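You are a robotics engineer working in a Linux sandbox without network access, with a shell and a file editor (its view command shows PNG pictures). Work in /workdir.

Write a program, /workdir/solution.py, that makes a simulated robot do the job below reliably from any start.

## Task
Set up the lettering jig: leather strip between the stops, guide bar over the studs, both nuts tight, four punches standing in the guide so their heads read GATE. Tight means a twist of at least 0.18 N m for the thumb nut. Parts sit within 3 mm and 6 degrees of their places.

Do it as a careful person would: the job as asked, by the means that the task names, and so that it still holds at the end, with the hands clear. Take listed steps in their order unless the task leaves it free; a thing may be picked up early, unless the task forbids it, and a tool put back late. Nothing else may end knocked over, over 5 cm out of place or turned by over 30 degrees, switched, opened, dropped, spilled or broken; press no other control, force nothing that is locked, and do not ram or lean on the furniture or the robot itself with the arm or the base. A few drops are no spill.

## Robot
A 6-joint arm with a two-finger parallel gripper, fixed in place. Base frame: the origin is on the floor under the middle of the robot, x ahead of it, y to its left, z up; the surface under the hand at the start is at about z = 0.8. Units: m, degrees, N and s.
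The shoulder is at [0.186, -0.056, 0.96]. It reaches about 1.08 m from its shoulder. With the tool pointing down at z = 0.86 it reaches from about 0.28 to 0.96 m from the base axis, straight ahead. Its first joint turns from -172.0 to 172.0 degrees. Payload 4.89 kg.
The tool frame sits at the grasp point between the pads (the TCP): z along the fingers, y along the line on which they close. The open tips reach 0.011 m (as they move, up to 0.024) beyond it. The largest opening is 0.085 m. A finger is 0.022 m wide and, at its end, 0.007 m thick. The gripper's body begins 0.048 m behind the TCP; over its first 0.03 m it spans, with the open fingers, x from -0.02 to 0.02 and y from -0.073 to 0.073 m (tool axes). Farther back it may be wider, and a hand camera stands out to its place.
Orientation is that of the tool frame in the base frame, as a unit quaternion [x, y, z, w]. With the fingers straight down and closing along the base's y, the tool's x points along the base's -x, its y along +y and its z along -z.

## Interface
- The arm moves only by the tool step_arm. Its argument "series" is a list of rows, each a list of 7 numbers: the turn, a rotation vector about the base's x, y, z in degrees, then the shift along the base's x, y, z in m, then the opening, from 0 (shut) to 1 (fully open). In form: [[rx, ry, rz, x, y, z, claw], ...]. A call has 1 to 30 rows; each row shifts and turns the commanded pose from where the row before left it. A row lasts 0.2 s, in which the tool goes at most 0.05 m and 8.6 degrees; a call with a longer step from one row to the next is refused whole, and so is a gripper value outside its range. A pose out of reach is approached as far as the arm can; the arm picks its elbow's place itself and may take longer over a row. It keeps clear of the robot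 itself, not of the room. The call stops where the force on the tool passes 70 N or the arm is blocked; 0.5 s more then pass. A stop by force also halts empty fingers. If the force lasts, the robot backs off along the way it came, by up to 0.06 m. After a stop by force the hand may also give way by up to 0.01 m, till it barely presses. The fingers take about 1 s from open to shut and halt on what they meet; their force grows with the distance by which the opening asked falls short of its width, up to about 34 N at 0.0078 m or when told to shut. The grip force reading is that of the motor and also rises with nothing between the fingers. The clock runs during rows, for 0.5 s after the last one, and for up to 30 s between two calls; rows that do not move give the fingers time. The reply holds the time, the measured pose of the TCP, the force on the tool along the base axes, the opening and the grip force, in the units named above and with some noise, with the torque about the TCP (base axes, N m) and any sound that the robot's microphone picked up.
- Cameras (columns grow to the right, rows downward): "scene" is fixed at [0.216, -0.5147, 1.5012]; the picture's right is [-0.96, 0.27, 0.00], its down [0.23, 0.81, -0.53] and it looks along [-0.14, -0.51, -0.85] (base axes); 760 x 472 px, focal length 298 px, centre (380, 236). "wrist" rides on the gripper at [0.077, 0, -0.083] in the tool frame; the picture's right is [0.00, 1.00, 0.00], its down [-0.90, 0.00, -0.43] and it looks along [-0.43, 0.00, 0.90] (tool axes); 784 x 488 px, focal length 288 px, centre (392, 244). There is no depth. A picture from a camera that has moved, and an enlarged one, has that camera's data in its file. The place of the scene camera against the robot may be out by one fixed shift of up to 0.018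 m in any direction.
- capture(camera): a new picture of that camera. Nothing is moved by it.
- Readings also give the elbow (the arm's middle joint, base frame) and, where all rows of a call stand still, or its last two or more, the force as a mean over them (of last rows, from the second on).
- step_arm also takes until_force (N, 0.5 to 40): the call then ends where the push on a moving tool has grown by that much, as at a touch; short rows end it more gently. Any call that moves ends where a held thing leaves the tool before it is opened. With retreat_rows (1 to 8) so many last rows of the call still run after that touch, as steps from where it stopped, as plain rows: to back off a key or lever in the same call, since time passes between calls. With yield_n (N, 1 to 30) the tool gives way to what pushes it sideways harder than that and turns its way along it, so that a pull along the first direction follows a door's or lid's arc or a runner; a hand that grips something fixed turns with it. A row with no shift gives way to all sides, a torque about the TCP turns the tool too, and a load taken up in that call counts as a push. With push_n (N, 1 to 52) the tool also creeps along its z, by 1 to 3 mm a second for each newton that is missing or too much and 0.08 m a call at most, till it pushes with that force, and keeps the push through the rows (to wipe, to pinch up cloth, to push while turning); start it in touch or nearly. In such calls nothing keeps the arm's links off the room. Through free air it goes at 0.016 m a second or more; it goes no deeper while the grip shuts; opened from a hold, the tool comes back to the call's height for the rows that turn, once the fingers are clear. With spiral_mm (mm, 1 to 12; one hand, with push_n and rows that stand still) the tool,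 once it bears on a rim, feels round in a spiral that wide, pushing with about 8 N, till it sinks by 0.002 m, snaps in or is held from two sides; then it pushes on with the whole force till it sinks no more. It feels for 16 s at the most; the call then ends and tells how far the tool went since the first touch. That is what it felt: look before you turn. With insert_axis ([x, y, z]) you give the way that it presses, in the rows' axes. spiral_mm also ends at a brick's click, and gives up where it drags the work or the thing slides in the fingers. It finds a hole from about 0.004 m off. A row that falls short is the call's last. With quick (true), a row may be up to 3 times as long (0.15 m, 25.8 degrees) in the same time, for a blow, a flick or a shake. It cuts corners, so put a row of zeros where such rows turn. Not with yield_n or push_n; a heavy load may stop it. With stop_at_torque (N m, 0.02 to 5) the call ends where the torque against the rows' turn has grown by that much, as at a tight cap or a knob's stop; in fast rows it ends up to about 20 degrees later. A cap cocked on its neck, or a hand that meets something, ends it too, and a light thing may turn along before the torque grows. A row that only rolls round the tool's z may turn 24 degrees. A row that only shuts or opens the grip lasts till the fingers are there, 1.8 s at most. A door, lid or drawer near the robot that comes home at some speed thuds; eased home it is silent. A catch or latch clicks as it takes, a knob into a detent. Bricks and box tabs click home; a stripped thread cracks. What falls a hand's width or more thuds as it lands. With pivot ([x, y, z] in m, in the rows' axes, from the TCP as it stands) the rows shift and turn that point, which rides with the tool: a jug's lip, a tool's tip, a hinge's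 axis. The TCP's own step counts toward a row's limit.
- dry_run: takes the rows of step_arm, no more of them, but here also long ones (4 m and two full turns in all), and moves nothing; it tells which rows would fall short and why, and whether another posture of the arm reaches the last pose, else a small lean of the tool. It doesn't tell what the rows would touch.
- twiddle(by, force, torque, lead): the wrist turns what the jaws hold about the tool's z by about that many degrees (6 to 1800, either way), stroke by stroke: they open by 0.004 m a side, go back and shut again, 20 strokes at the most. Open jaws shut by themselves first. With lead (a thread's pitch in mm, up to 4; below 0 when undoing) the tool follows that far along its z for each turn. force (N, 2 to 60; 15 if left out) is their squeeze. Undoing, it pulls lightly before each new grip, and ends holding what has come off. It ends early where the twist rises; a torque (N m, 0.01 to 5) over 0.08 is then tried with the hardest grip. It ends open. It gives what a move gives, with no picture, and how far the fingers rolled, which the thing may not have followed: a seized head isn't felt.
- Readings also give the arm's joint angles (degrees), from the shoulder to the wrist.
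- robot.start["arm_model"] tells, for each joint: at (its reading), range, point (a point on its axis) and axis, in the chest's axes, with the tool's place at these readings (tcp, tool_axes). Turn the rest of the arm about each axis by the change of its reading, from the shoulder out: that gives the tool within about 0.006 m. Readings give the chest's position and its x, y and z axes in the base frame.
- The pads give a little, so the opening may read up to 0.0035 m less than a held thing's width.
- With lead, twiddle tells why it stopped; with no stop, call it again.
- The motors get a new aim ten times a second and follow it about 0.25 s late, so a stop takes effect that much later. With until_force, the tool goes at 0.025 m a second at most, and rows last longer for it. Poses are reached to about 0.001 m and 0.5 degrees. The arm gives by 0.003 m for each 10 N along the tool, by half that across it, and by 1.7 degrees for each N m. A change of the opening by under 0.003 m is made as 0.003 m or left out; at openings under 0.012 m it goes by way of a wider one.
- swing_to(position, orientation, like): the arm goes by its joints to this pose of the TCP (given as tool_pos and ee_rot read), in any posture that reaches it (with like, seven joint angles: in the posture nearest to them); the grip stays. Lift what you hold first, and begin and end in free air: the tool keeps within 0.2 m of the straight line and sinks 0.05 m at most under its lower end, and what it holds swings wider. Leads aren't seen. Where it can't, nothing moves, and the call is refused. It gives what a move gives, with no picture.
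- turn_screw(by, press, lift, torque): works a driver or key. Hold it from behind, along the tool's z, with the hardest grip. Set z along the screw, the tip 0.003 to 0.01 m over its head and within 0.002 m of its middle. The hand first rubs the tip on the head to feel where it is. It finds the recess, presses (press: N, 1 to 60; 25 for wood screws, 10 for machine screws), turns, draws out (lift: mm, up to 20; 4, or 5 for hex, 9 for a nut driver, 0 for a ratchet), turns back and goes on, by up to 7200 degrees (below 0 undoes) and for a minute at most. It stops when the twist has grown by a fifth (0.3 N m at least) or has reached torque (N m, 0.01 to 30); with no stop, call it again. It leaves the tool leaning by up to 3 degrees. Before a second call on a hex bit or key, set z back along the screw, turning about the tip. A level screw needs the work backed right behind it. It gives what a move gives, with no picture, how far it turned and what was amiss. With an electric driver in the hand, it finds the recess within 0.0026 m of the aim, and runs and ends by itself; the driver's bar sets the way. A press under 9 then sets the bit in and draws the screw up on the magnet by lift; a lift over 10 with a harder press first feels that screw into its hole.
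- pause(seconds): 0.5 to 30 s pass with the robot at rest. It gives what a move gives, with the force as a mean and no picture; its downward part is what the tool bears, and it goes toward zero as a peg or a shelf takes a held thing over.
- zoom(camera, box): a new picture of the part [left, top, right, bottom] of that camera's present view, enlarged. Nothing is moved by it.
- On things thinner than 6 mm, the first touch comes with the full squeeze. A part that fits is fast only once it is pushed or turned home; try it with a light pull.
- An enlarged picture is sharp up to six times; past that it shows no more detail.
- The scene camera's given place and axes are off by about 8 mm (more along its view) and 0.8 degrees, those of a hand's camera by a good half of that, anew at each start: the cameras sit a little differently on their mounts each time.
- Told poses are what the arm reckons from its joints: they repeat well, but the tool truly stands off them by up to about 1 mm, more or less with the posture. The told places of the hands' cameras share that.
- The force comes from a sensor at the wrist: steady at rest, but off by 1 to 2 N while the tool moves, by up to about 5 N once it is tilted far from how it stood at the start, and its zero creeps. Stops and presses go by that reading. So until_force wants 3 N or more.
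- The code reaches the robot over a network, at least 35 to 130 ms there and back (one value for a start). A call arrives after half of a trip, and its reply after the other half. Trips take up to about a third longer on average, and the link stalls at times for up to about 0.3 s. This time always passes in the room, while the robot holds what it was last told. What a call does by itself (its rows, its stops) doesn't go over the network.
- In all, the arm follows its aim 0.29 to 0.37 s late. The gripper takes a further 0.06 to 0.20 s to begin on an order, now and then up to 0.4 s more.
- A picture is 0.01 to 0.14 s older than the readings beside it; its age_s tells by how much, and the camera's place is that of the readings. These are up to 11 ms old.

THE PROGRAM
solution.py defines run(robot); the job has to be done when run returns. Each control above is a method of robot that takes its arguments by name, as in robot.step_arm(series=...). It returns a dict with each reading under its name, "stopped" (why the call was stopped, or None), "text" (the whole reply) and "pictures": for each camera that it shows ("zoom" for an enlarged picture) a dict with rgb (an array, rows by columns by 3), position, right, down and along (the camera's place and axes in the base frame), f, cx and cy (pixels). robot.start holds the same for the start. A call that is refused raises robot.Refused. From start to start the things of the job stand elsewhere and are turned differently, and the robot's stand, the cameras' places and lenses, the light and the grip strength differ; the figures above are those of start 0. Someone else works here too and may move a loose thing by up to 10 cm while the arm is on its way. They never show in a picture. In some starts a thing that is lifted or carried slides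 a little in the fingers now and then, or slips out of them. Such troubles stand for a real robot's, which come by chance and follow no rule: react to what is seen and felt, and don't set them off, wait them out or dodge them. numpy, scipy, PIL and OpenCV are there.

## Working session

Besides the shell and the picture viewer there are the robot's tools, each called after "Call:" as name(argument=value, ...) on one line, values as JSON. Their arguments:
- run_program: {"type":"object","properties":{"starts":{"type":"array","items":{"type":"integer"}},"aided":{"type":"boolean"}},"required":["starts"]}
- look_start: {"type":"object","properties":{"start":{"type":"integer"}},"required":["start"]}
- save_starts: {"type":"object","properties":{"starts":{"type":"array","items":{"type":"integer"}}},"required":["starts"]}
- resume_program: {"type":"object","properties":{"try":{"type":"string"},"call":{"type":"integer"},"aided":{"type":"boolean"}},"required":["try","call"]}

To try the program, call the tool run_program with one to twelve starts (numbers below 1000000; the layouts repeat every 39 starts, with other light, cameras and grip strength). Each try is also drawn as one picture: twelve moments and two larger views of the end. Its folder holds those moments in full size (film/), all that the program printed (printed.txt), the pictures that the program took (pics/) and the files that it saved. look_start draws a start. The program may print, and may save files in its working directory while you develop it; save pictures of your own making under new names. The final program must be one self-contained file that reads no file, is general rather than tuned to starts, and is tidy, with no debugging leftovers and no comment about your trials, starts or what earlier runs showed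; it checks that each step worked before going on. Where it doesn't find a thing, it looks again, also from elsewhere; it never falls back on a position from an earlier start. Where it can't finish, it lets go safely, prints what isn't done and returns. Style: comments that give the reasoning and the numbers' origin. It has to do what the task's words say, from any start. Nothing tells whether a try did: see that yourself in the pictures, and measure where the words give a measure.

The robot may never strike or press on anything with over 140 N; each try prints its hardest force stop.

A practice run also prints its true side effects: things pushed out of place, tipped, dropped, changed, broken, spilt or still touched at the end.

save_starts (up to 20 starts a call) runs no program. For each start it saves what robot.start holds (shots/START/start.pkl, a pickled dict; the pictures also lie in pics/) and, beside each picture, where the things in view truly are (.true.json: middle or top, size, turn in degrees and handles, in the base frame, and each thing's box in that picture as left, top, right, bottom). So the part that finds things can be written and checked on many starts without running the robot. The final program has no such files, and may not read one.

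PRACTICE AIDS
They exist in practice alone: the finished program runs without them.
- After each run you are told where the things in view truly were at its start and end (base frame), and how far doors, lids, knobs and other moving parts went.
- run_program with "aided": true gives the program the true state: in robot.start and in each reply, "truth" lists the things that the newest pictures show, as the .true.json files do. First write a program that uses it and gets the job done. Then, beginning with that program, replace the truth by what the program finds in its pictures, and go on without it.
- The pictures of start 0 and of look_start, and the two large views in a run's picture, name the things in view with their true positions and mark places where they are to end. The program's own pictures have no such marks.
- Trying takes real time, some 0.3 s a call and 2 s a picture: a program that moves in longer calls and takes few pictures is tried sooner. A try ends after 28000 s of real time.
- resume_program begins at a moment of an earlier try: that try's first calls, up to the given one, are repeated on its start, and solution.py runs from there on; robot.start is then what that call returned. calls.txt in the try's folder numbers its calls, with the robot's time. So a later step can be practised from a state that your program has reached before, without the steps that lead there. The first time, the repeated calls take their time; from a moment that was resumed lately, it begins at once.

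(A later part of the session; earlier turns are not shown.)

```bash
cd /workdir && cat src/c_find.py src/d_hand.py
```

```text
# ---------------------------------------------------------------- recognising parts

def is_grey(colours):
    rgb = np.median(colours, 0)
    return np.ptp(rgb) < 0.25 * rgb.max() + 5


def is_blue(colours):
    return blueness(np.median(colours, 0)) > 0.1


def is_leather(colours):
    """Plain tan: unlike the red fob's, its green stands well over its blue."""
    red, green, blue = np.median(colours, 0)
    plain = np.median(np.abs(np.diff(np.log(colours[:, 1] + 5)))) < 0.06
    return plain and blue < 0.75 * red and 0 <= red - green < 3.2 * (green - blue)


def is_metal(colours):
    """Brass and steel mirror the room, so they may be anything but blue."""
    return blueness(np.median(colours, 0)) < 0.08


def is_white(colours):
    rgb = np.median(colours, 0)
    return np.ptp(rgb) < 0.35 * rgb.max() and rgb.max() > 60


class Shape:
    """A part in one way of lying.

    outline: its level top edges; edges: all edges that an eye sees; boxes: its bulk;
    face, hue: where to read its colour, and the test for that; period: the turn after
    which it looks the same (0: round); levels: likely heights of its underside over the
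    desk (mm); sway: how far it may be expected to tilt about its x and y (degrees).
    """

    def __init__(self, outline, edges, boxes, face, hue, period, levels, sway):
        self.outline, self.edges, self.boxes = outline, edges, boxes
        self.face, self.hue = face[:, :3] * MM, hue
        self.period, self.levels = period, DESK + np.array(levels) * MM
        self.freedom = (*sway, 5, 10, 10, 8)
        self.top = np.array([0, 0, outline[:, 2].mean() * MM])
        self.radius = np.linalg.norm(outline[:, :2], axis=1).max() * MM

    def coloured(self, view, T):
        colours = view.colours(carry(T, self.face))
        return len(colours) > 0.2 * len(self.face) and self.hue(colours)

    def yaws(self, cell, around=None):
        """Turns to try, so close that no edge moves by more than about a cell."""
        if not self.period:
            return [0.0 if around is None else around]
        step = min(np.degrees(1.3 * cell / self.radius), 6.0)
        if around is None:
            return np.arange(0, self.period, step)
        return around + step * np.arange(-int(9 / step), int(9 / step) + 1)


def block(half_x, half_y, top, foot=0):
    return box((-half_x, -half_y, foot), (half_x, half_y, top))


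JIG = Shape(np.vstack([rectangle(-PLATE[0], PLATE[0], -PLATE[1], PLATE[1], PLATE[2]), STOPS]),
            jig_edges,
            [block(*PLATE)] + [box((x - 3, -3, 0), (x + 3, 3, STUD_TOP)) for x in (-STUD_X, STUD_X)],
            rectangle(-85, 85, -27, 27, PLATE[2]), is_grey, 180, [0], (0, 0))
FLAT_STRIP = Shape(STRIP_TOP, strip_edges, [block(*STRIP)],
                   rectangle(-42, 42, -8, 8, STRIP[2]), is_leather, 180, [10, 0, 18], (10, 5))
UPRIGHT_BAR = Shape(np.vstack([rectangle(-BAR[0], BAR[0], -BAR[1], BAR[1], BAR[2]), BAR_HOLES]),
                    bar_edges, [block(*BAR)],
                    rectangle(-85, 85, -11, 11, BAR[2]), is_blue, 180, [0, 10, 19, 35], (5, 5))
UPRIGHT_NUT = Shape(np.vstack([NUT_BORE, NUT_RIM]), nut_edges,
                    [block(NUT_R, NUT_R * 0.42, NUT_TOP)._replace(pose=turn(rz=a))
                     for a in (0, 45, 90, 135)],
                    arc((0, 0, NUT_TOP), 9, 12), is_metal, 0, [0], (2, 2))
STANDING_PUNCH = Shape(LABEL, label_edges, [block(*PUNCH)],
                       rectangle(-5.7, 5.7, -5.7, 5.7, PUNCH[2], 2), is_white, 90,
                       [RACK_FLOOR], (0, 0))

WORD = "GATE"
NUTS = ("first nut", "second nut")
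# The ways in which each part may be found, the one that it is used in first.
SHAPES = {"jig": [JIG], "strip": [FLAT_STRIP], "bar": [UPRIGHT_BAR],
          **{name: [UPRIGHT_NUT] for name in NUTS},
          **{letter: [STANDING_PUNCH] for letter in WORD}}

Seen = namedtuple("Seen", "shape pose")


def bulk(seen):
    return placed(seen.pose, seen.shape.boxes)


def top_of(seen):
    return carry(seen.pose, seen.shape.top)


def guesses(view, shape, point, radius, cell, levels, yaw=None, count=1):
    """Places near the line of sight to `point` where outline and colour suit the shape."""
    found = []
    for level in levels:
        centre = view.onto(view.project(point), level + shape.top[2])
        found += candidates(view, shape.outline, level, centre, radius,
                            shape.yaws(cell, yaw), cell, count)
    kept = []
    for score, T in sorted(found, key=lambda guess: -guess[0]):
        # Of the same thing, guessed at several levels, the best guess is enough.
        pixel = view.project(carry(T, shape.top))
        again = any(np.linalg.norm(view.project(carry(K, shape.top)) - pixel)
                    * view.pixel_size(T[:3, 3]) < 0.5 * shape.radius for _, K in kept)
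        if not again and shape.coloured(view, T):
            kept.append((score, T))
    return kept


def crossing(eyes, points):
    """The point nearest to the lines from the eyes through the points."""
    across = [np.eye(3) - np.outer(d, d) for d in unit(np.array(points) - eyes)]
    return np.linalg.solve(sum(across), sum(a @ eye for a, eye in zip(across, eyes)))


def measure(views, near, radius=0.02):
    """A part's pose from one or two views, given roughly where it is; None if it is not there."""
    shape, yaw = near.shape, yaw_of(near.pose)
    found = [guesses(view, shape, top_of(near), radius, min(shape.radius / 16, 0.001),
                     [near.pose[2, 3]], yaw) for view in views]
    if not all(found):
        return None
    tops = [carry(f[0][1], shape.top) for f in found]
    top = crossing([v.eye for v in views], tops) if len(views) > 1 else tops[0]
    guess = flat(top - shape.top, np.mean([wrap(yaw_of(f[0][1]) - yaw) for f in found]) + yaw)
    freedom = shape.freedom
    if len(views) == 1:         # only a long part's size tells its distance
        freedom = ON_DESK if shape.radius < 0.04 else (*freedom[:5], 5)
    fit = refine(views, shape.edges, guess, freedom)
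    # Parts that are there reach 0.85 to 1; wood grain and print stay under 0.7.
    there = (fit.support > 0.72 and fit.pose[2, 3] > DESK - 0.012
             and any(shape.coloured(view, fit.pose) for view in views))
    return Seen(shape, fit.pose) if there else None


def blue_spots(view):
    """Middles of the blue patches that have about the guide bar's size, the bluest first."""
    blue = blueness(view.smooth)
    mask = cv2.morphologyEx((blue > 0.2).astype(np.uint8), cv2.MORPH_CLOSE, np.ones((3, 3)))
    count, labels = cv2.connectedComponents(mask)
    spots = []
    for k in range(1, count):
        points = view.onto(np.argwhere(labels == k)[:, ::-1], DESK + 0.012)
        centre, sides, _ = cv2.minAreaRect(points[:, :2].astype(np.float32))
        # Seen at a slant, its 18 mm of height add to its width.
        if 0.12 < max(sides) < 0.23 and 0.02 < min(sides) < 0.08 and 0.3 < np.hypot(*centre) < 1.1:
            spots.append((-np.median(blue[labels == k]), *centre))
    return [np.array([x, y, DESK]) for _, x, y in sorted(spots)]


# ---------------------------------------------------------------- reading letters

# Middle lines of the letters' strokes, mm from the label's middle.
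STROKES = {
    "G": [[(3.5, 2.9), (1.8, 4.1), (-0.5, 4.2), (-2.7, 3.1), (-3.9, 1), (-3.9, -1), (-2.7, -3.1),
           (-0.5, -4.2), (1.8, -4.1), (3.7, -3.2), (3.7, -0.7), (0.9, -0.7)]],
    "A": [[(-3.9, -4.4), (0, 4.4), (3.9, -4.4)], [(-2.6, -2), (2.6, -2)]],
    "T": [[(-3.6, 4.2), (3.6, 4.2)], [(0, 4.2), (0, -4.4)]],
    "E": [[(3.3, 4.2), (-2.7, 4.2), (-2.7, -4.2), (3.3, -4.2)], [(-2.7, 0.2), (3.0, 0.2)]],
}
LABEL_STEPS = np.linspace(-5.75, 5.75, 47)      # four to the millimetre


def standardised(image):
    image = cv2.GaussianBlur(image.astype(np.float32), (0, 0), 1.5)
    return (image - image.mean()) / (image.std() + 1e-6)


def glyph(letter):
    image = np.full((len(LABEL_STEPS),) * 2, 255, np.uint8)
    for stroke in STROKES[letter]:
        points = np.rint((np.array(stroke) - LABEL_STEPS[0]) * 4).astype(np.int32)
        cv2.polylines(image, [points], False, 0, 6)
    return standardised(image)


def read_letter(view, T):
    """The letter on the head of a punch at pose T (None if there is none), and that pose
    turned so that its x runs along the letter's line."""
    x, y = np.meshgrid(LABEL_STEPS, LABEL_STEPS)
    label = np.dstack([x, y, np.full_like(x, PUNCH[2])]) * MM
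    scores = []
    for spin in (0, 90, 180, 270):
        image = standardised(view.sample(view.project(carry(T @ turn(rz=spin), label))).mean(2))
        scores += [((image * glyph(letter)).mean(), letter, spin) for letter in WORD]
    score, letter, spin = max(scores)
    # The right letter correlates by 0.8 and more, a wrong one by under 0.6.
    return (letter if score > 0.65 else None), T @ turn(rz=spin)


# ---------------------------------------------------------------- the hand

MAX_OPENING = 0.085
# The arm's build, from robot.start["arm_model"]: where its first axis meets the shoulder's
# level, how far the wrist stands to the side of that, upper arm plus forearm, the link
# between the two first wrist joints, and the way from there to the TCP.
SHOULDER = np.array([0.06, 0.0, 0.96])
SIDEWAYS, ARM, WRIST_LINK, TOOL = 0.134, 0.817, 0.1, 0.242
SPARE_REACH = 0.008             # keeps the elbow bent by some 16 degrees


class Trouble(Exception):
    """A step did not work; the message says what was seen or felt."""


Posture = namedtuple("Posture", "first last spare")


def posture(T):
    """The first and the last joint's angle at tool pose T, and the reach to spare.

    The last joint reads 0 with the camera towards the robot; its range ends at 175.
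    """
    wrist = carry(T, [0, 0, -TOOL]) - SHOULDER
    first = bearing(wrist) - np.degrees(np.arcsin(min(SIDEWAYS / np.hypot(*wrist[:2]), 1)))
    side = heading(first + 90)
    link = unit(np.cross(T[:3, 2], side))
    last = np.degrees(np.arctan2(link @ T[:3, 1], -link @ T[:3, 0]))
    return Posture(first, last, ARM - np.linalg.norm(wrist - SIDEWAYS * side - WRIST_LINK * link))


def yaw_for(point, last=0.0):
    """The yaw of the downward tool over this point at which the last joint reads `last`."""
    return posture(downward(point, 0)).first + 180 - last


def reachable(T, pivot):
    """Pose T, leant outwards about the pivot as far as the arm needs to reach it."""
    side = heading(bearing(pivot - SHOULDER) + 90)
    for lean in range(0, 40, 2):
        leant = about(pivot, turn(*(-lean * side))) @ T
        if posture(leant).spare > SPARE_REACH:
            break
    return leant


def tip_reach(opening):
    """How far the fingertips stand beyond the TCP: they swing on 57 mm links."""
    return np.sqrt(0.0571 ** 2 - (opening / 2 - 0.0049) ** 2) - 0.0321


def finger_boxes(opening):
    """The fingers and their links in the tool frame, a little generously."""
    w, tip = opening / 2 / MM, tip_reach(opening) / MM
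    boxes = []
    for s in (1, -1):
        boxes += [box((-12, s * (w - 0.6), tip + 0.6), (12, s * (w + 8.5), tip - 39)),
                  box((-15, s * (w + 4), tip - 16), (15, s * (w + 15), tip - 45)),
                  box((-20, s * (w + 1), tip - 35), (20, s * (w + 30), tip - 70))]
    return boxes


def hand_boxes(opening):
    """The same with the gripper's body and the camera's housing."""
    return finger_boxes(opening) + [box((-38, -65, -48), (38, 65, -100)),
                                    box((52, -25, -68), (104, 25, -120))]


class Hand:
    """The arm, its gripper and its camera."""

    def __init__(self, robot):
        self.robot = robot
        self.note(robot.start)
        self.aim = self.pose                # the commanded pose
        self.grip = 1.0                     # the commanded opening, 0 to 1
        self.mount = np.eye(4)              # the camera's error on its mount
        self.wide = View(robot.start["pictures"]["wrist"])
        self.camera = inv(self.pose) @ self.wide.told

    def note(self, reply):
        self.pose = pose(reply["tool_pos"], Rotation.from_quat(reply["ee_rot"]).as_matrix())
        self.opening = reply["grip_width"]
        self.stopped = reply["stopped"] or ""

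    def step(self, rows, **options):
        self.note(self.robot.step_arm(series=[[*map(float, r), self.grip] for r in rows],
                                      **options))
        if self.stopped or "push_n" in options:
            self.aim = self.pose
        if "held thing left" in self.stopped:
            raise Trouble("it slipped out of the fingers")

    def rows_to(self, goal, stride):
        """Rows along the straight way, turning the way that the wrist's range allows."""
        start, end = posture(self.aim), posture(goal)
        spin = wrap(end.first - start.first) - (end.last - start.last)
        lean = turn_between(self.aim, turn(rz=-spin) @ goal)
        way = goal[:3, 3] - self.aim[:3, 3]
        # A row may turn by 8.6 degrees.
        n = int(np.ceil(max(np.linalg.norm(way) / stride,
                            (abs(spin) + np.linalg.norm(lean)) / 8.4, 0.5)))
        turns = [turn(rz=spin * k / n) @ turn(*(lean * k / n)) for k in range(n + 1)]
        return [[*turn_between(a, b), *(way / n)] for a, b in zip(turns, turns[1:])]

    def go(self, goal, stride, rest, **options):
        """Gives whether the hand got to the goal without a stop."""
        rows = self.rows_to(goal, stride) + [np.zeros(6)] * rest
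        for k in range(0, len(rows), 30):
            self.step(rows[k:k + 30], **options)
            if self.stopped:
                return False
        self.aim = goal
        return True

    def move(self, goal):
        """A move through free air; the still row lets the arm catch up with its aim."""
        if not self.go(goal, 0.035, 1):
            raise Trouble(f"the arm was stopped ({self.stopped})")

    def feel(self, goal, force=4.0, stride=0.005):
        """A slow move that ends at a touch; gives whether there was one."""
        return not self.go(goal, stride, 0, until_force=force)

    def settle(self, goal):
        """The joints stick and slip by up to a millimetre, differently at each move: so
        the rest of the way is asked for again until the tool stands within 0.3 mm."""
        for _ in range(8):
            if apart(self.pose, goal) < 0.3 * MM and abs(turn_between(self.pose, goal)[2]) < 0.3:
                return
            self.aim = self.pose
            self.move(goal)

    def set_opening(self, opening):
        grip = float(np.clip(opening / MAX_OPENING, 0, 1))
        if grip != self.grip:
            self.grip = grip
            self.step([np.zeros(6)])

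    def twiddle(self, by, torque, pitch):
        """Turns a nut; gives whether the twist rose to `torque`, and the degrees rolled."""
        reply = self.robot.twiddle(by=float(by), force=15, torque=torque, lead=pitch)
        self.note(reply)
        self.aim, self.grip = self.pose, min(self.opening / MAX_OPENING, 1.0)
        return "torque asked for" in self.stopped, reply["fingers rolled"]

    def viewpoint(self, target, yaw, distance):
        """Tool pose from which the camera, on the side towards yaw, looks at the target."""
        in_tool = carry(self.camera, [0, 0, distance])
        return reachable(downward(target, yaw) @ pose(-in_tool), target)

    def look(self, points=None):
        """A wrist picture, enlarged as far as it still shows these points."""
        if points is None:
            picture = self.robot.capture(camera="wrist")["pictures"]["wrist"]
        else:
            self.wide.camera = self.pose @ self.camera @ self.mount
            size = self.wide.size
            pixels = np.clip(self.wide.project(points), 0, size)
            # Enlarging more than six times shows no more detail.
            share = np.clip((np.ptp(pixels, axis=0) / size).max(), 1 / 6, 0.99)
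            corner = np.clip((pixels.min(0) + pixels.max(0) - share * size) / 2,
                             0, (1 - share) * size)
            frame = [float(v) for v in (*corner, *(corner + share * size))]
            picture = self.robot.zoom(camera="wrist", box=frame)["pictures"]["zoom"]
        return View(picture, self.mount, placed(self.pose, finger_boxes(self.opening)))
```

```bash
cd /workdir && cat src/e_bench.py src/z_dev.py lib.py show.py
```

```text
# ---------------------------------------------------------------- finding things on the desk

class Bench:
    """What is known of the things on the desk, and the looking that keeps it true."""

    def __init__(self, robot):
        self.hand = Hand(robot)
        self.where = {}         # name: Seen
        self.lost = {}          # name: the place where it fell
        self.rack = []          # boxes
        self.yaws = {}          # name: the way in which its x last pointed
        self.middle = None      # where to begin a search
        self.load = None        # the name of the part in the fingers ...
        self.held = None        # ... and its pose in the tool frame

    # -- room to move in

    def carried(self, tool):
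        return Seen(self.where[self.load].shape, tool @ self.held)

    def obstacles(self, *but):
        return self.rack + [b for name, seen in self.where.items()
                            if name not in but and name != self.load for b in bulk(seen)]

    def raised(self, T):
        """Tool pose T, lifted until hand and load clear all parts by 12 mm."""
        level = max([DESK + (RACK_FLOOR + PUNCH[2]) * MM]
                    + [corners([b])[:, 2].max() for b in self.obstacles()]) + 0.012
        for _ in range(3):
            boxes = placed(T, hand_boxes(self.hand.opening))
            if self.load:
                boxes += bulk(self.carried(T))
            T = shift(z=max(level - corners(boxes)[:, 2].min(), 0)) @ T
            T = reachable(T, carry(T, [0, 0, 0.04]))
        return T

    def rise(self):
        hand = self.hand
        goal = self.raised(hand.aim)
        if goal[2, 3] - hand.aim[2, 3] > 0.002:
            if abs(tilt_of(goal) - tilt_of(hand.aim)) > 0.5:    # out of its seat before it leans
                hand.move(shift(z=min(0.02, goal[2, 3] - hand.aim[2, 3])) @ hand.aim)
            hand.move(goal)

    def travel(self, goal):
        """Goes to the goal or, if that lies low, to the clear level over it."""
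        self.rise()
        self.hand.move(self.raised(goal))

    # -- looking

    def look(self, points, *subjects):
        """A picture of the points; all known things but its subjects may be in the way."""
        blockers = self.obstacles(*subjects)
        if self.load and self.load not in subjects:
            blockers += bulk(self.carried(self.hand.pose))
        return self.hand.look(points).behind(blockers)

    def free_view(self):
        if not self.load:
            self.rise()
            self.hand.set_opening(MAX_OPENING)

    def outlooks(self, centre):
        """Goes to one place after another from which to see the desk around `centre`."""
        self.free_view()
        outward = unit((centre - SHOULDER) * [1, 1, 0])
        left = np.cross([0, 0, 1], outward)
        for out, side in ((0.05, 0), (-0.1, 0.17), (-0.1, -0.17), (0.1, 0.15), (0.1, -0.15)):
            target = np.array([*(centre + out * outward + side * left)[:2], DESK])
            target += outward * max(0.58 - np.linalg.norm((target - SHOULDER)[:2]), 0)
            self.travel(self.hand.viewpoint(target, yaw_for(target), 0.44))
            yield self.hand.look(), target

    def others(self, name):
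        """The places of the parts that look like this one."""
        return [seen for other, seen in self.where.items()
                if other != name and SHAPES[other][0] is SHAPES[name][0]]

    def named(self, name, view, seen):
        """The part, if it is the one asked for: a punch goes by its letter."""
        if seen is None or seen.shape is not STANDING_PUNCH:
            return seen
        letter, T = read_letter(view, seen.pose)
        return Seen(seen.shape, T) if letter == name else None

    def spot(self, name, view, centre, radius=0.35):
        """Looks for a part in a wide view, and makes sure in enlarged ones."""
        found = []
        for shape in SHAPES[name]:
            cell = 0.002 if shape.radius > 0.04 else 0.0012
            found += [(score, Seen(shape, T)) for score, T in
                      guesses(view, shape, centre, radius, cell, shape.levels, count=30)]
        found = [seen for score, seen in sorted(found, key=lambda guess: -guess[0])
                 if score > 0.52 and 0.3 < apart(seen.pose, pose(SHOULDER)) < 1.05
                 and all(apart(seen.pose, other.pose) > 0.014 for other in self.others(name))]
        for guess in found[:5]:
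            close = self.look(corners(bulk(guess), 0.015), name)
            seen = self.named(name, close, measure([close], guess, 0.008))
            if seen:
                self.remember(name, seen)
                return True
        return False

    def remember(self, name, seen):
        """Jig and bar look the same from both ends; their x is kept the same way round."""
        if name in ("jig", "bar"):
            seen = Seen(seen.shape, aligned(seen.pose, self.yaws.get(name, 0), 180))
            self.yaws[name] = yaw_of(seen.pose)
        self.where[name] = seen

    def search(self, name):
        if name in self.where:
            self.lost[name] = self.where.pop(name).pose[:3, 3]
        centre = self.lost.get(name, self.middle)
        for view, target in self.outlooks(centre):
            if self.spot(name, view, (centre + target) / 2):
                return
        raise Trouble(f"the {name} is nowhere to be seen")

    def inspect(self, name):
        """Measures a part from two sides; gives whether it was about where last seen."""
        near, hand = self.where[name], self.hand
        self.free_view()
        target = top_of(near)
        yaw = yaw_for(target)
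        if near.shape.radius > 0.04:        # a long part shows best between the fingers
            yaw = yaw_of(aligned(near.pose, yaw, 180))
        swings = sorted((-30, 30), key=lambda s: abs(wrap(yaw + s - yaw_of(hand.aim))))
        views = []
        for swing in swings:
            self.travel(hand.viewpoint(target, yaw + swing, 0.16 + 0.6 * near.shape.radius))
            views.append(self.look(corners(bulk(near), 0.018), name))
        seen = self.named(name, views[-1], measure(views, near))
        if seen:
            self.remember(name, seen)
        return bool(seen)

    def locate(self, name):
        """A fresh measure of a part, wherever it now is."""
        if name in self.where and self.inspect(name):
            return self.where[name]
        for _ in range(2):
            self.search(name)
            if self.inspect(name):
                return self.where[name]
        raise Trouble(f"the {name} could not be measured")

    # -- getting to know the desk

    def find_bar(self, pictures):
        """The bar's blue shows from afar. Failing that, the reach is swept from above."""
        spots = [p for name in ("wrist", "scene") for p in blue_spots(View(pictures[name]))]
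        first = bearing(self.hand.pose[:3, 3])
        sweep = [heading(np.clip(first + a, -150, 150)) * 0.6 + [0, 0, DESK]
                 for a in (0, 35, -35, 70, -70, 105, -105, 140, -140)]
        for centre in spots[:3] + sweep:
            view, _ = next(self.outlooks(centre))
            if any(self.spot("bar", view, p, 0.03) for p in blue_spots(view)):
                self.middle = self.where["bar"].pose[:3, 3]
                return
        raise Trouble("the guide bar is nowhere to be seen")

    def calibrate(self):
        """The camera sits up to some 8 mm off its told place. Views of the bar from all
        round agree only with the true one."""
        hand = self.hand
        for _ in range(3):
            views, singles = [], []
            for last, distance, side in ((0, 0.30, 0.09), (120, 0.22, 0), (-40, 0.22, -0.06),
                                         (-120, 0.22, 0)):
                bar = self.where["bar"]
                target = top_of(bar)
                self.travel(hand.viewpoint(target, yaw_for(target, last), distance) @ shift(y=side))
                views.append(self.look(corners(bulk(bar), 0.025), "bar"))
                singles.append(measure(views[-1:], bar, 0.025))
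                if singles[-1] is None:
                    self.search("bar")
                    break
            else:
                mount, T, error = fit_mount(views, bar_edges, [s.pose for s in singles])
                if error < 0.22:            # mm; a bar that stood still gives about 0.1
                    hand.mount = mount
                    self.remember("bar", Seen(UPRIGHT_BAR, T))
                    return
        raise Trouble("the hand's camera could not be calibrated")

    def survey(self):
        """Notes where all parts are, so that the hand can keep clear of them."""
        for view, target in itertools.islice(self.outlooks(self.middle), 3):
            for name in SHAPES:
                if name not in self.where and name not in WORD:
                    self.spot(name, view, target)
            self.spot_punches(view, target)
            if len(self.where) == len(SHAPES):
                break

    def spot_punches(self, view, centre):
        found = guesses(view, STANDING_PUNCH, centre, 0.35, 0.0012, STANDING_PUNCH.levels, count=30)
        for score, T in found[:6]:
            known = [self.where[letter].pose for letter in WORD if letter in self.where]
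            if score < 0.52 or len(known) == len(WORD) or any(apart(T, K) < 0.014 for K in known):
                continue
            guess = Seen(STANDING_PUNCH, T)
            close = self.hand.look(corners(bulk(guess), 0.015))
            seen = measure([close], guess, 0.008)
            letter, T = read_letter(close, seen.pose) if seen else (None, None)
            if letter:
                self.where[letter] = Seen(STANDING_PUNCH, T)
        # The rack, 84 x 84 x 20, is four such blocks, each round a punch.
        self.rack = [block(18, 18, 15)._replace(pose=self.where[letter].pose)
                     for letter in WORD if letter in self.where]

# ================= DEV =================
import pickle as _pk, traceback as _tb, functools as _ft
np.set_printoptions(suppress=True, linewidth=220, precision=2)
_LOG=[]; _F=open('dev.txt','w'); _H=[None]
def _d(*a): print(('%6.1f'%_H[0].reply['clock']) if _H[0] else '',*a,file=_F,flush=True)
def ps(T): return f"[{T[0,3]*1e3:.1f} {T[1,3]*1e3:.1f} {T[2,3]*1e3:.1f} y{yaw_of(T):.1f} t{tilt_of(T):.1f}]"
def pv(T): return str(np.r_[Rotation.from_matrix(T[:3,:3]).as_rotvec(degrees=True),T[:3,3]*1e3].round(1))
def _wrap(owner,name,after=None,before=None):
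    f=owner[name] if isinstance(owner,dict) else getattr(owner,name)
    @_ft.wraps(f)
    def g(*a,**k):
        if before: before(*a,**k)
        r=f(*a,**k)
        if after: after(r,*a,**k)
        return r
    if isinstance(owner,dict): owner[name]=g
    else: setattr(owner,name,g)
def _sn(s): return [k for k,v in globals().items() if v is s][0]
def _looked(v,self,*a,**k):
    pic=dict(position=v.told[:3,3],right=v.told[:3,0],down=v.told[:3,1],along=v.told[:3,2],f=v.f,cx=v.centre[0]+.5,cy=v.centre[1]+.5,rgb=cv2.imencode('.png',v.rgb.astype(np.uint8))[1])
    _LOG.append(dict(tag=_tb.extract_stack()[-4].name,pic=pic,pose=self.pose,opening=self.opening,mount=self.mount,blockers=[tuple(b) for b in v.blockers],fits=[],truth=getattr(self,'truth',None)))
    v.idx=len(_LOG)-1
_wrap(Hand,'look',_looked)
def _noted(_,self,r):
    self.reply=r; _H[0]=self
    if 'truth' in r: self.truth=r['truth']
    if self.stopped: _d('   stop:',self.stopped[:90],ps(self.pose),r['force'],'w%.1f'%(self.opening*1e3))
_wrap(Hand,'note',_noted)
_last=[None]
def _refined(f,views,model,guess,*a,**k):
    _last[0]=f
    for v in views:
        if hasattr(v,'idx'): _LOG[v.idx]['fits'].append((model.__name__,guess,f.pose,f.support,[tuple(b) for b in v.blockers]))
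    if _tb.extract_stack()[-3].name in('insert','sight'): _d('  refit',[v.idx for v in views],model.__name__,pv(inv(guess)@f.pose),'s%.2f'%f.support,f.seen)
_wrap(globals(),'refine',_refined)
def _m0(*a,**k): _last[0]=None
def _measured(r,views,near,*a,**k):
    f=_last[0]; _d('  meas',[v.idx for v in views],_sn(near.shape),'OK' if r else 'NO',*(() if f is None else (ps(f.pose),'s%.2f'%f.support,f.seen,'d%.1f'%(apart(f.pose,near.pose)*1e3))))
_wrap(globals(),'measure',_measured,_m0)
_wrap(globals(),'fit_mount',lambda r,*a:_d('mount',pv(r[0]),'%.3f'%r[2]))
_wrap(globals(),'read_letter',lambda r,*a:_d('   letter',r[0],'%.0f'%yaw_of(r[1])))
_wrap(globals(),'offset',lambda r,*a:_d('  offset',np.array(r)))
_wrap(Handler,'check_load',lambda r,s,v:_d('  held',v.idx,pv(turn(rx=180)@s.held),[round(f[3],2) for f in _LOG[v.idx]['fits']][:1],max([round(f[3],2) for f in _LOG[v.idx]['fits']],default=0)))
_wrap(Handler,'take',lambda r,s,n,t,o:_d('  took',n,pv(turn(rx=180)@s.held),'w%.1f'%(s.hand.opening*1e3),np.array(posture(t))*[1,1,1e3],'o%.0f'%(o*1e3)))
_wrap(Handler,'lower',lambda r,s,g,seat,e:_d('  lowered',r,'gap %.1f'%(s.gap(seat)*1e3),pv(inv(g)@s.hand.pose)),lambda s,g,seat,e:_d('  hover',pv(inv(g)@s.hand.pose)))
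_wrap(Hand,'twiddle',lambda r,s,*a:_d('  twiddle',np.array(a),r,s.reply['strokes'],ps(s.pose),s.reply['joint angles'][-1]))
def _stepped(r,s,rows,**o):
    if 'push_n' in o: _d('   push:',s.reply['text'].replace('\n',' ')[-260:])
_wrap(Hand,'step',_stepped)
_wrap(Job,'attempt',None,lambda s,f,*a,**k:_d('==',f.__name__,*a))
_wrap(Job,'recover',None,lambda s:_d('!! recover',_tb.format_exc(0).strip()[-100:]))
_wrap(Bench,'search',None,lambda s,n:_d(' search',n))
_run=run
def run(robot):
    try: _run(robot)
    except Exception: _d(_tb.format_exc()); print(_tb.format_exc()[-700:])
    finally: _pk.dump((_LOG,robot.start.get('truth')),open('log.pkl','wb'))
import glob,os,pickle
from PIL import Image, ImageDraw
for f in sorted(glob.glob('/workdir/src/[a-y]_*.py')): exec(compile(open(f).read(),f,'exec'))
np.set_printoptions(suppress=True, linewidth=220, precision=2)
def ps(T): return f"[{T[0,3]*1e3:.1f} {T[1,3]*1e3:.1f} {T[2,3]*1e3:.1f} yaw {yaw_of(T):.2f} tilt {tilt_of(T):.2f}]"
def pv(T): return str(np.r_[Rotation.from_matrix(T[:3,:3]).as_rotvec(degrees=True),T[:3,3]*1e3].round(2))
def load(run):
    d=sorted(glob.glob(f'/workdir/runs/{run}*'))[0]
    return pickle.load(open(d+'/log.pkl','rb'))
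def mk(e,mount=None):
    p=dict(e['pic']); p['rgb']=cv2.imdecode(p['rgb'],1)
    return View(p,e['mount'] if mount is None else mount,[Box(*b) for b in e['blockers']])
def draw(v,items=(),s=1,text='',boxes=()):
    im=cv2.resize(v.rgb.clip(0,255).astype(np.uint8),None,fx=s,fy=s,interpolation=cv2.INTER_CUBIC)
    cols=[(255,0,0),(0,255,0),(255,0,255),(0,255,255)]
    for k,(model,T) in enumerate(items):
        e=model(carry(inv(T),v.eye)/MM) if callable(model) else model; W=carry(T,e[:,:3]*MM); W=W[v.sees(W)]
        for a in v.project(W): cv2.circle(im,(int(round((a[0]+.5)*s-.5)),int(round((a[1]+.5)*s-.5))),1,cols[k%4],-1)
    for b in boxes:
        c=np.array(list(itertools.product(*zip(b.lo,b.hi)))); h=cv2.convexHull((v.project(carry(b.pose,c))*s).clip(-5000,5000).astype(np.int32)); cv2.polylines(im,[h],True,(0,255,255),1)
    cv2.putText(im,text,(4,14),0,.45,(255,255,0),1)
    return im
def sheet(ims,cols=2,out='/workdir/v/a.png',s=1):
    ims=[cv2.resize(i,None,fx=s,fy=s,interpolation=cv2.INTER_AREA) for i in ims]
    h=max(i.shape[0] for i in ims);w=max(i.shape[1] for i in ims)
    M=np.zeros((h*((len(ims)+cols-1)//cols),w*cols,3),np.uint8)
    for k,i in enumerate(ims): M[k//cols*h:k//cols*h+i.shape[0],k%cols*w:k%cols*w+i.shape[1]]=i
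    Image.fromarray(M).save(out)
from lib import *
import sys
L,th=load(sys.argv[1]); s=float(sys.argv[2]); cols=int(sys.argv[3])
idx=[]
for a in sys.argv[4:]:
    idx+=list(range(int(a.split('-')[0]),int(a.split('-')[1])+1)) if '-' in a[1:] else [int(a)]
ims=[]
for i in idx:
    v=mk(L[i]); best={}
    for f in L[i].get('fits',[]):
        if f[0] not in best or f[3]>best[f[0]][3]: best[f[0]]=f
    im=draw(v,text=f"{i} {L[i]['tag']}")
    if not os.environ.get('RAW'):
      for k,f in enumerate(best.values()):
        w=v.behind([Box(*b) for b in f[4]]); e=globals()[f[0]](carry(inv(f[2]),v.eye)/MM); W=carry(f[2],e[:,:3]*MM); W=W[w.sees(W)]
        for a in v.project(W): cv2.circle(im,(int(round(a[0])),int(round(a[1]))),1,[(255,0,0),(0,255,0),(255,0,255)][k%3],-1)
    ims.append(im)
sheet(ims,cols,s=s)
```

```bash
cd /workdir && cat src/f_job.py
```

```text
# ---------------------------------------------------------------- handling parts

# How a part is taken: its width, the fingertips' height over its underside, how far from
# its middle they may sit (all mm), and its edges as they show in the fingers.
Grip = namedtuple("Grip", "width tips offsets edges")
GRIPS = {
    FLAT_STRIP: Grip(31, -1.5, (0, 10, -10, 20, -20), strip_edges),
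    UPRIGHT_BAR: Grip(30, 4, (0, 12, -12, 25, -25, 40, -40), bar_edges),
    UPRIGHT_NUT: Grip(27.5, 4.5, (0,), nut_edges),
    STANDING_PUNCH: Grip(14, 32, (0,), punch_edges),
}


def tool_on(T, grip, along=0.0, lean=0.0):
    """The tool's pose on a part at pose T, leant about the line on which the pads close."""
    above = 0.3 * max(grip.tips, 0) * MM
    return (T @ shift(along * MM, 0, grip.tips * MM + above) @ turn(ry=lean) @ turn(rx=180)
            @ shift(z=above - tip_reach(grip.width * MM)))


def levelled(T):
    """A tilt that is within the error of measuring is none."""
    return flat(T[:3, 3], yaw_of(T)) if tilt_of(T) < 2.5 else T


class Handler(Bench):
    """Takes parts up and puts them in their seats."""

    def choose_grasp(self, name, seat=None):
        """The tool pose and opening with the most room for the fingers, the least lean and
        an easy wrist. A `seat` is a pose that the part must reach in the same grip."""
        shape, T = self.where[name]
        grip, obstacles, T = GRIPS[shape], self.obstacles(name), levelled(T)
        near = [b for b in obstacles if apart(b.pose, T) < 0.25]
        # Only a punch stands so far out that the tool has to lean to reach it.
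        leans = (0, 5, -5, 10, -10, 15, -15, 20, -20, 25, -25) if shape is STANDING_PUNCH else (0,)
        choices = []
        for slack in (12, 7):
            opening = (grip.width + slack) * MM
            fingers = filled(finger_boxes(opening))
            for spin, along, lean in itertools.product(
                    range(0, 360, 180 if shape.period else 15), grip.offsets, leans):
                tool = tool_on(T @ turn(rz=spin), grip, along, lean)
                needed = [tool, shift(z=0.02) @ tool]
                if seat is not None:
                    needed.append(shift(z=0.03) @ seat @ inv(T) @ tool)
                postures = [posture(P) for P in needed]
                wrist = max(abs(p.last) for p in postures)
                if wrist > 165 or min(p.spare for p in postures) < SPARE_REACH:
                    continue
                room = min(clearance(carry(tool, fingers), near) / MM, 3)
                cost = (-4 * room + 0.3 * (12 - slack) + 0.1 * abs(along) + 0.2 * abs(lean)
                        + 0.02 * wrist + 0.1 * max(wrist - 90, 0))
                choices.append((cost, tool, opening))
        if not choices:
            raise Trouble(f"the {name} is out of reach")
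        return min(choices, key=lambda choice: choice[0])[1:]

    def take(self, name, tool, opening):
        hand, seen = self.hand, self.where[name]
        self.travel(tool)
        hand.set_opening(opening)
        touched = hand.feel(shift(z=0.006) @ tool)
        if not touched:
            hand.settle(shift(z=0.006) @ tool)
            touched = hand.feel(tool, stride=0.002)
        # Beside a strip that lies flat the tips stop on the desk, which is deep enough.
        if touched and hand.pose[2, 3] > tool[2, 3] + 0.0025:
            raise Trouble("the fingers met something on the way down")
        hand.set_opening(0)
        if abs(hand.opening / MM - GRIPS[seen.shape].width) > 3.5:
            raise Trouble(f"the fingers closed to {hand.opening / MM:.0f} mm")
        # The pads draw the part to their middle and turn it square to them.
        held = inv(hand.pose) @ levelled(seen.pose)
        if seen.shape.period:
            held = held @ turn(rz=wrap(yaw_of(held), 180))
        held[1, 3] = 0
        self.load, self.held = name, held

    def pick(self, name, seat=None):
        self.locate(name)
        self.take(name, *self.choose_grasp(name, seat))

    def let_go(self):
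        hand = self.hand
        if self.load:
            self.where[self.load] = self.carried(hand.pose)
        if hand.grip == 0:
            hand.set_opening(hand.opening + 0.010)
        self.load = None
        self.rise()

    def check_load(self, view):
        """Measures the load again, as it may have slid. The pads leave it free only to
        shift along them and to turn about the line between them."""
        hand = self.hand
        seen = self.carried(hand.pose)
        grip = GRIPS[seen.shape]
        if hand.opening < (grip.width - 6) * MM:
            raise Trouble("it slipped out of the fingers")
        view = view.behind(self.obstacles(*SHAPES))
        freedom = (0.5, 3, 0.5, 3, 0.5, 1.5)
        best = refine([view], grip.edges, seen.pose, freedom)
        if best.support < 0.8:
            pads = carry(hand.pose, [0, 0, tip_reach(hand.opening) - 0.008])
            for swing, x, z in itertools.product((0, -6, 6, -14, 14), (0, -5, 5), (0, 4, 9)):
                slid = about(pads, turn(*(swing * hand.pose[:3, 1]))) @ seen.pose
                slid = pose(hand.pose[:3, :3] @ [x * MM, 0, z * MM]) @ slid
                fit = refine([view], grip.edges, slid, freedom)
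                if fit.support > best.support + 0.03:
                    best = fit
        if best.support > 0.6:
            self.held = inv(hand.pose) @ best.pose

    def tool_for(self, seat):
        """The tool pose that has the load in this seat."""
        shape = self.where[self.load].shape
        if shape is not STANDING_PUNCH:
            turned = yaw_for(seat[:3, 3]) + yaw_of(turn(rx=180) @ self.held)
            seat = aligned(seat, turned, shape.period)
        return seat @ inv(self.held)

    def gap(self, seat):
        return (self.hand.pose @ self.held)[2, 3] - seat[2, 3]

    def insert(self, base, place, entry):
        """Lowers the load to `place` in the base's frame; the last `entry` of the way is
        guided by stops, studs or a socket."""
        hand = self.hand
        for _ in range(3):
            seat = self.where[base].pose @ place
            self.travel(self.tool_for(seat))
            if hand.feel(shift(z=entry + 0.005) @ self.tool_for(seat)):
                self.rise()
            # Load and base in one close picture: the camera's errors cancel.
            view = hand.look(corners(bulk(self.carried(hand.pose)), 0.025))
            self.check_load(view)
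            view = view.behind(self.obstacles(base) + bulk(self.carried(hand.pose)))
            shape, T = self.where[base]
            fit = refine([view], shape.edges, T, (0, 0, 0.2, 0.5, 0.5, 0), (1.2, 0.7, 0.5))
            if fit.support < 0.55:
                raise Trouble(f"the {base} is no longer where it was")
            self.where[base] = Seen(shape, fit.pose)
            seat = fit.pose @ place
            goal = self.tool_for(seat)
            if not hand.feel(shift(z=entry + 0.003) @ goal):
                hand.settle(hand.aim)
                if self.lower(goal, seat, entry):
                    return
        raise Trouble("it does not go into its place")

    def lower(self, goal, seat, entry):
        hand = self.hand
        hand.feel(shift(z=-0.003) @ goal, 5, 0.002)
        if entry > 0.008 and self.gap(seat) > entry - 0.002:
            hand.step([np.zeros(6)] * 5, push_n=8, spiral_mm=2.5, insert_axis=[0, 0, -1])
        for _ in range(3):
            # A stop takes the sideways load off, so a part that jams goes on afterwards.
            gap = self.gap(seat)
            if gap < 0.002 or gap > entry - 0.002:
                break
            hand.feel(shift(z=-gap - 0.003) @ hand.aim, 8, 0.002)
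        return self.gap(seat) < 0.004


# ---------------------------------------------------------------- the job

NUT_SEAT = BAR_SEAT + BAR[2]    # mm over the desk; the thread takes some 6.5 mm above that
THREAD_START = NUT_SEAT + 6.5
PITCH = 1.0                     # mm, an M6 thread
TIGHT = 0.27                    # N m: half as much again as asked, as the reading wavers by 0.05


def offset(T, place, period):
    """How far pose T is from its place: mm sideways, mm up, degrees turned and tilted."""
    off = inv(place) @ T
    return (np.hypot(*off[:2, 3]) / MM, off[2, 3] / MM,
            abs(wrap(yaw_of(off), period)) if period else 0.0, tilt_of(off))


class Job(Handler):

    def __init__(self, robot):
        super().__init__(robot)
        self.reading = None     # the way in which the word runs, as a yaw

    def attempt(self, step, *arguments, tries=6):
        """Repeats a step, each time from a fresh look, until it ends without trouble."""
        for left in reversed(range(tries)):
            try:
                return step(*arguments)
            except Trouble as trouble:
                print(f"{step.__name__} {' '.join(map(str, arguments))}: {trouble}")
                self.recover()
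                if not left:
                    raise

    def recover(self):
        hand = self.hand
        if self.load and hand.opening > 0.008:
            self.put_back()
        elif self.load:         # it fell somewhere under the hand
            del self.where[self.load]
            self.lost[self.load] = hand.pose[:3, 3]
            self.load = None
        self.let_go()

    def put_back(self):
        goal = self.tool_for(self.where[self.load].pose)
        self.travel(goal)
        self.hand.feel(shift(z=-0.003) @ goal, 5, 0.003)

    def on_jig(self, x, z):
        return self.where["jig"].pose @ shift(x * MM, 0, z * MM)

    def lay_strip(self):
        self.locate("jig")
        self.pick("strip")
        self.insert("jig", shift(z=PLATE[2] * MM), (STOP_TOP - PLATE[2]) * MM)
        self.let_go()
        aside, up, turned, tilted = offset(self.locate("strip").pose, self.on_jig(0, PLATE[2]), 180)
        # On a stop it would lie 1.6 mm higher, and tilt by 1.7 degrees or more.
        if aside > 2.5 or up > 1.2 or turned > 2.5 or tilted > 3:
            raise Trouble("it does not lie flat between the stops")

    def lay_bar(self):
        self.locate("jig")
        self.pick("bar")
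        self.insert("jig", shift(z=BAR_SEAT * MM), (STUD_TOP - BAR_SEAT) * MM)
        self.let_go()
        aside, up, turned, tilted = offset(self.locate("bar").pose, self.on_jig(0, BAR_SEAT), 180)
        if aside > 2.5 or up > 1.5 or turned > 2 or tilted > 3:
            raise Trouble("it does not lie on the strip")

    def nut_height(self, name):
        """Mm between the nut and its seat on the bar."""
        T = self.locate(name).pose
        aside, up, _, _ = offset(T, self.on_jig(self.stud(name), NUT_SEAT), 0)
        if aside > 3:
            raise Trouble("it is not on its stud")
        return up

    def stud(self, name):
        return (-STUD_X, STUD_X)[NUTS.index(name)]

    def start_nut(self, name):
        self.locate("jig")
        self.pick(name)
        self.insert("jig", shift(self.stud(name) * MM, 0, THREAD_START * MM),
                    (STUD_TOP - THREAD_START) * MM)
        self.let_go()
        if self.nut_height(name) > THREAD_START - NUT_SEAT + 2.5:
            raise Trouble("it sits on top of its stud")

    def turn_nut(self, name, degrees, torque):
        """Turns a nut on its stud; gives whether the twist rose to `torque`."""
        hand, grip = self.hand, GRIPS[UPRIGHT_NUT]
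        middle = self.where[name].pose[:3, 3]
        # Strokes of 150 degrees from here keep the camera on the robot's side.
        tool = tool_on(flat(middle, yaw_for(middle, -75 * np.sign(degrees))), grip)
        if apart(hand.pose, tool) > 0.003 or hand.pose[2, 3] > tool[2, 3] + 0.005:
            self.travel(tool)
            hand.set_opening((grip.width + 12) * MM)
            if hand.feel(tool) and hand.pose[2, 3] > tool[2, 3] + 0.002:
                raise Trouble("the fingers met something on the way down")
        hand.move(tool)
        hand.settle(tool)
        tight, rolled = hand.twiddle(degrees, torque, PITCH * np.sign(degrees))
        sunk = shift(z=-rolled / 360 * PITCH * MM * (not tight))
        self.where[name] = Seen(UPRIGHT_NUT, sunk @ self.where[name].pose)
        return tight, rolled

    def run_down(self, name):
        """Brings a nut to just over the bar. The studs stand beyond the strip's ends, so one
        nut screwed home alone would rock the bar up at the other end."""
        for _ in range(6):
            height = self.nut_height(name)
            if height < 0.7:
                return
            left = (height - 0.3) / PITCH * 360 * 0.9
            while left > 60:
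                tight, rolled = self.turn_nut(name, min(left, 900), TIGHT)
                left -= max(rolled, 60)
                if tight:
                    break
        raise Trouble("it does not run down its stud")

    def tighten(self, name):
        for _ in range(4):
            tight, rolled = self.turn_nut(name, 600, TIGHT)
            if tight:
                return rolled
        raise Trouble("it does not come tight")

    def socket(self, letter):
        """A punch's place in the frame of the bar."""
        bar = self.where["bar"].pose
        return inv(bar) @ aligned(bar, self.reading, 180) @ shift(SOCKETS[WORD.index(letter)] * MM)

    def stand_punch(self, letter):
        self.locate("bar")
        place = self.socket(letter)
        self.pick(letter, self.where["bar"].pose @ place)
        self.insert("bar", place, BAR[2] * MM)
        self.let_go()
        aside, up, turned, _ = offset(self.locate(letter).pose, self.where["bar"].pose @ place, 360)
        if aside > 2.5 or up > 2 or turned > 6:
            raise Trouble("it does not stand in its socket")

    def do(self):
        self.find_bar(self.hand.robot.start["pictures"])
        self.calibrate()
        self.survey()
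        self.attempt(self.lay_strip)
        self.attempt(self.lay_bar)
        for name in NUTS:
            self.attempt(self.start_nut, name)
            self.attempt(self.run_down, name)
        for name in NUTS[::-1] * 2:
            self.attempt(self.tighten, name)
        self.reading = yaw_of(aligned(self.where["bar"].pose, yaw_of(self.where["G"].pose), 180))
        for letter in WORD:
            self.attempt(self.stand_punch, letter)
        self.rise()


def run(robot):
    job = Job(robot)
    try:
        job.do()
    except (Trouble, robot.Refused) as trouble:
        print("not done:", trouble)
```

```bash
cd /workdir && ls runs && cat runs/011_start48/dev.txt | sed -n 18,120p | cut -c1-190
```

```text
002_start1
004_start0
005_start0
006_start0
007_start10
007_start12
007_start15
007_start28
007_start4
007_start9
008_start9
009_start9
010_start48
011_start39
011_start48
  34.9   meas [16] STANDING_PUNCH NO [882.0 37.6 805.0 y77.5 t0.0] s0.50 48 d0.4
  34.9   meas [17] STANDING_PUNCH OK [731.5 -589.2 805.0 y73.7 t0.0] s0.96 48 d0.7
  34.9    letter E 164
  34.9 == lay_strip
  42.3   meas [18, 19] JIG OK [503.6 -575.3 800.0 y-12.9 t0.0] s0.91 632 d0.5
  49.4   meas [20, 21] FLAT_STRIP OK [381.6 -438.6 809.7 y55.1 t1.7] s0.88 300 d2.2
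  68.9   took strip [  0.1   0.1  -0.   -0.5  -0.  -23.3] w30.8 [-68.02  56.93 374.85] o43
  77.4   held 22 [  0.1  -0.2   0.3  -0.5  -0.1 -22.7] [0.97] 0.97
  77.4   refit [22] jig_edges [ 0.   0.   0.1 -0.1 -0.3  0. ] s0.92 184
  79.8   hover [ 0.1  0.1  0.1 -0.1  0.1 -5.5]
  81.6    stop: stopped in row 5: the force on the tool changed by as much as was asked; the commanded pos [503.1 -575.5 838.3 y166.7 t179.9] [0.0, -0.4, 0.2] w30.8
  81.6   lowered True gap 0.6 [ 0.1  0.1  0.1 -0.2  0.  -0.6]
  90.7   meas [23, 24] FLAT_STRIP OK [503.9 -574.9 814.9 y167.2 t5.7] s0.98 240 d0.6
  90.7   offset [ 0.68 -0.05  0.09  5.72]
  90.7 !! recover <run_path>.Trouble: it does not lie flat between the stops
  95.0   meas [25, 26] JIG OK [503.5 -575.2 799.5 y-12.9 t0.0] s0.91 632 d0.3
  99.5   meas [27, 28] FLAT_STRIP OK [503.7 -575.2 815.0 y167.2 t6.1] s0.97 248 d0.3
 119.5 !! recover <run_path>.Trouble: the fingers closed to 0 mm
 130.0   meas [29, 30] JIG OK [503.4 -576.0 799.8 y-12.8 t0.0] s0.91 632 d0.8
 134.5   meas [31, 32] FLAT_STRIP OK [503.7 -577.0 815.0 y167.4 t5.8] s0.97 248 d1.8
 149.6    stop: stopped in row 4: the force on the tool changed by as much as was asked; the commanded pos [504.5 -574.9 839.5 y167.2 t174.1] [0.0, -0.4, 1.0] w43.2
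 151.2 !! recover <run_path>.Trouble: the fingers closed to 0 mm
 161.2   meas [33, 34] JIG OK [502.9 -578.0 799.6 y-12.8 t0.0] s0.91 632 d2.0
 165.7   meas [35, 36] FLAT_STRIP OK [503.1 -578.0 815.0 y166.8 t6.0] s0.98 248 d1.2
 184.2    stop: stopped in row 4: the force on the tool changed by as much as was asked; the commanded pos [503.7 -575.6 839.7 y166.7 t174.0] [-0.1, 0.0, 0.7] w42.8
 185.5    stop: stopped in row 1: the force on the tool passed its limit at 70 N (the readings are from af [504.9 -574.4 843.0 y166.7 t174.0] [-0.4, -0.7, 0.8] w0.0
 185.5 !! recover <run_path>.Trouble: the fingers closed to 0 mm
 195.1   meas [37, 38] JIG OK [502.5 -579.5 800.0 y-12.9 t0.0] s0.91 632 d1.6
 199.6   meas [39, 40] FLAT_STRIP OK [502.4 -580.3 815.4 y167.3 t6.4] s0.97 248 d2.4
 212.3 !! recover <run_path>.Trouble: the fingers closed to 0 mm
 222.8   meas [41, 42] JIG OK [501.9 -582.1 799.7 y-12.6 t0.0] s0.91 632 d2.7
 227.3   meas [43, 44] FLAT_STRIP OK [502.5 -583.0 815.1 y167.7 t5.0] s0.97 251 d2.7
 242.5    stop: stopped in row 1: the force on the tool passed its limit at 90 N (the readings are from af [503.2 -579.6 842.5 y167.9 t175.1] [-1.4, 2.6, 5.1] w0.0
 242.5 !! recover <run_path>.Trouble: the fingers closed to 0 mm
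```

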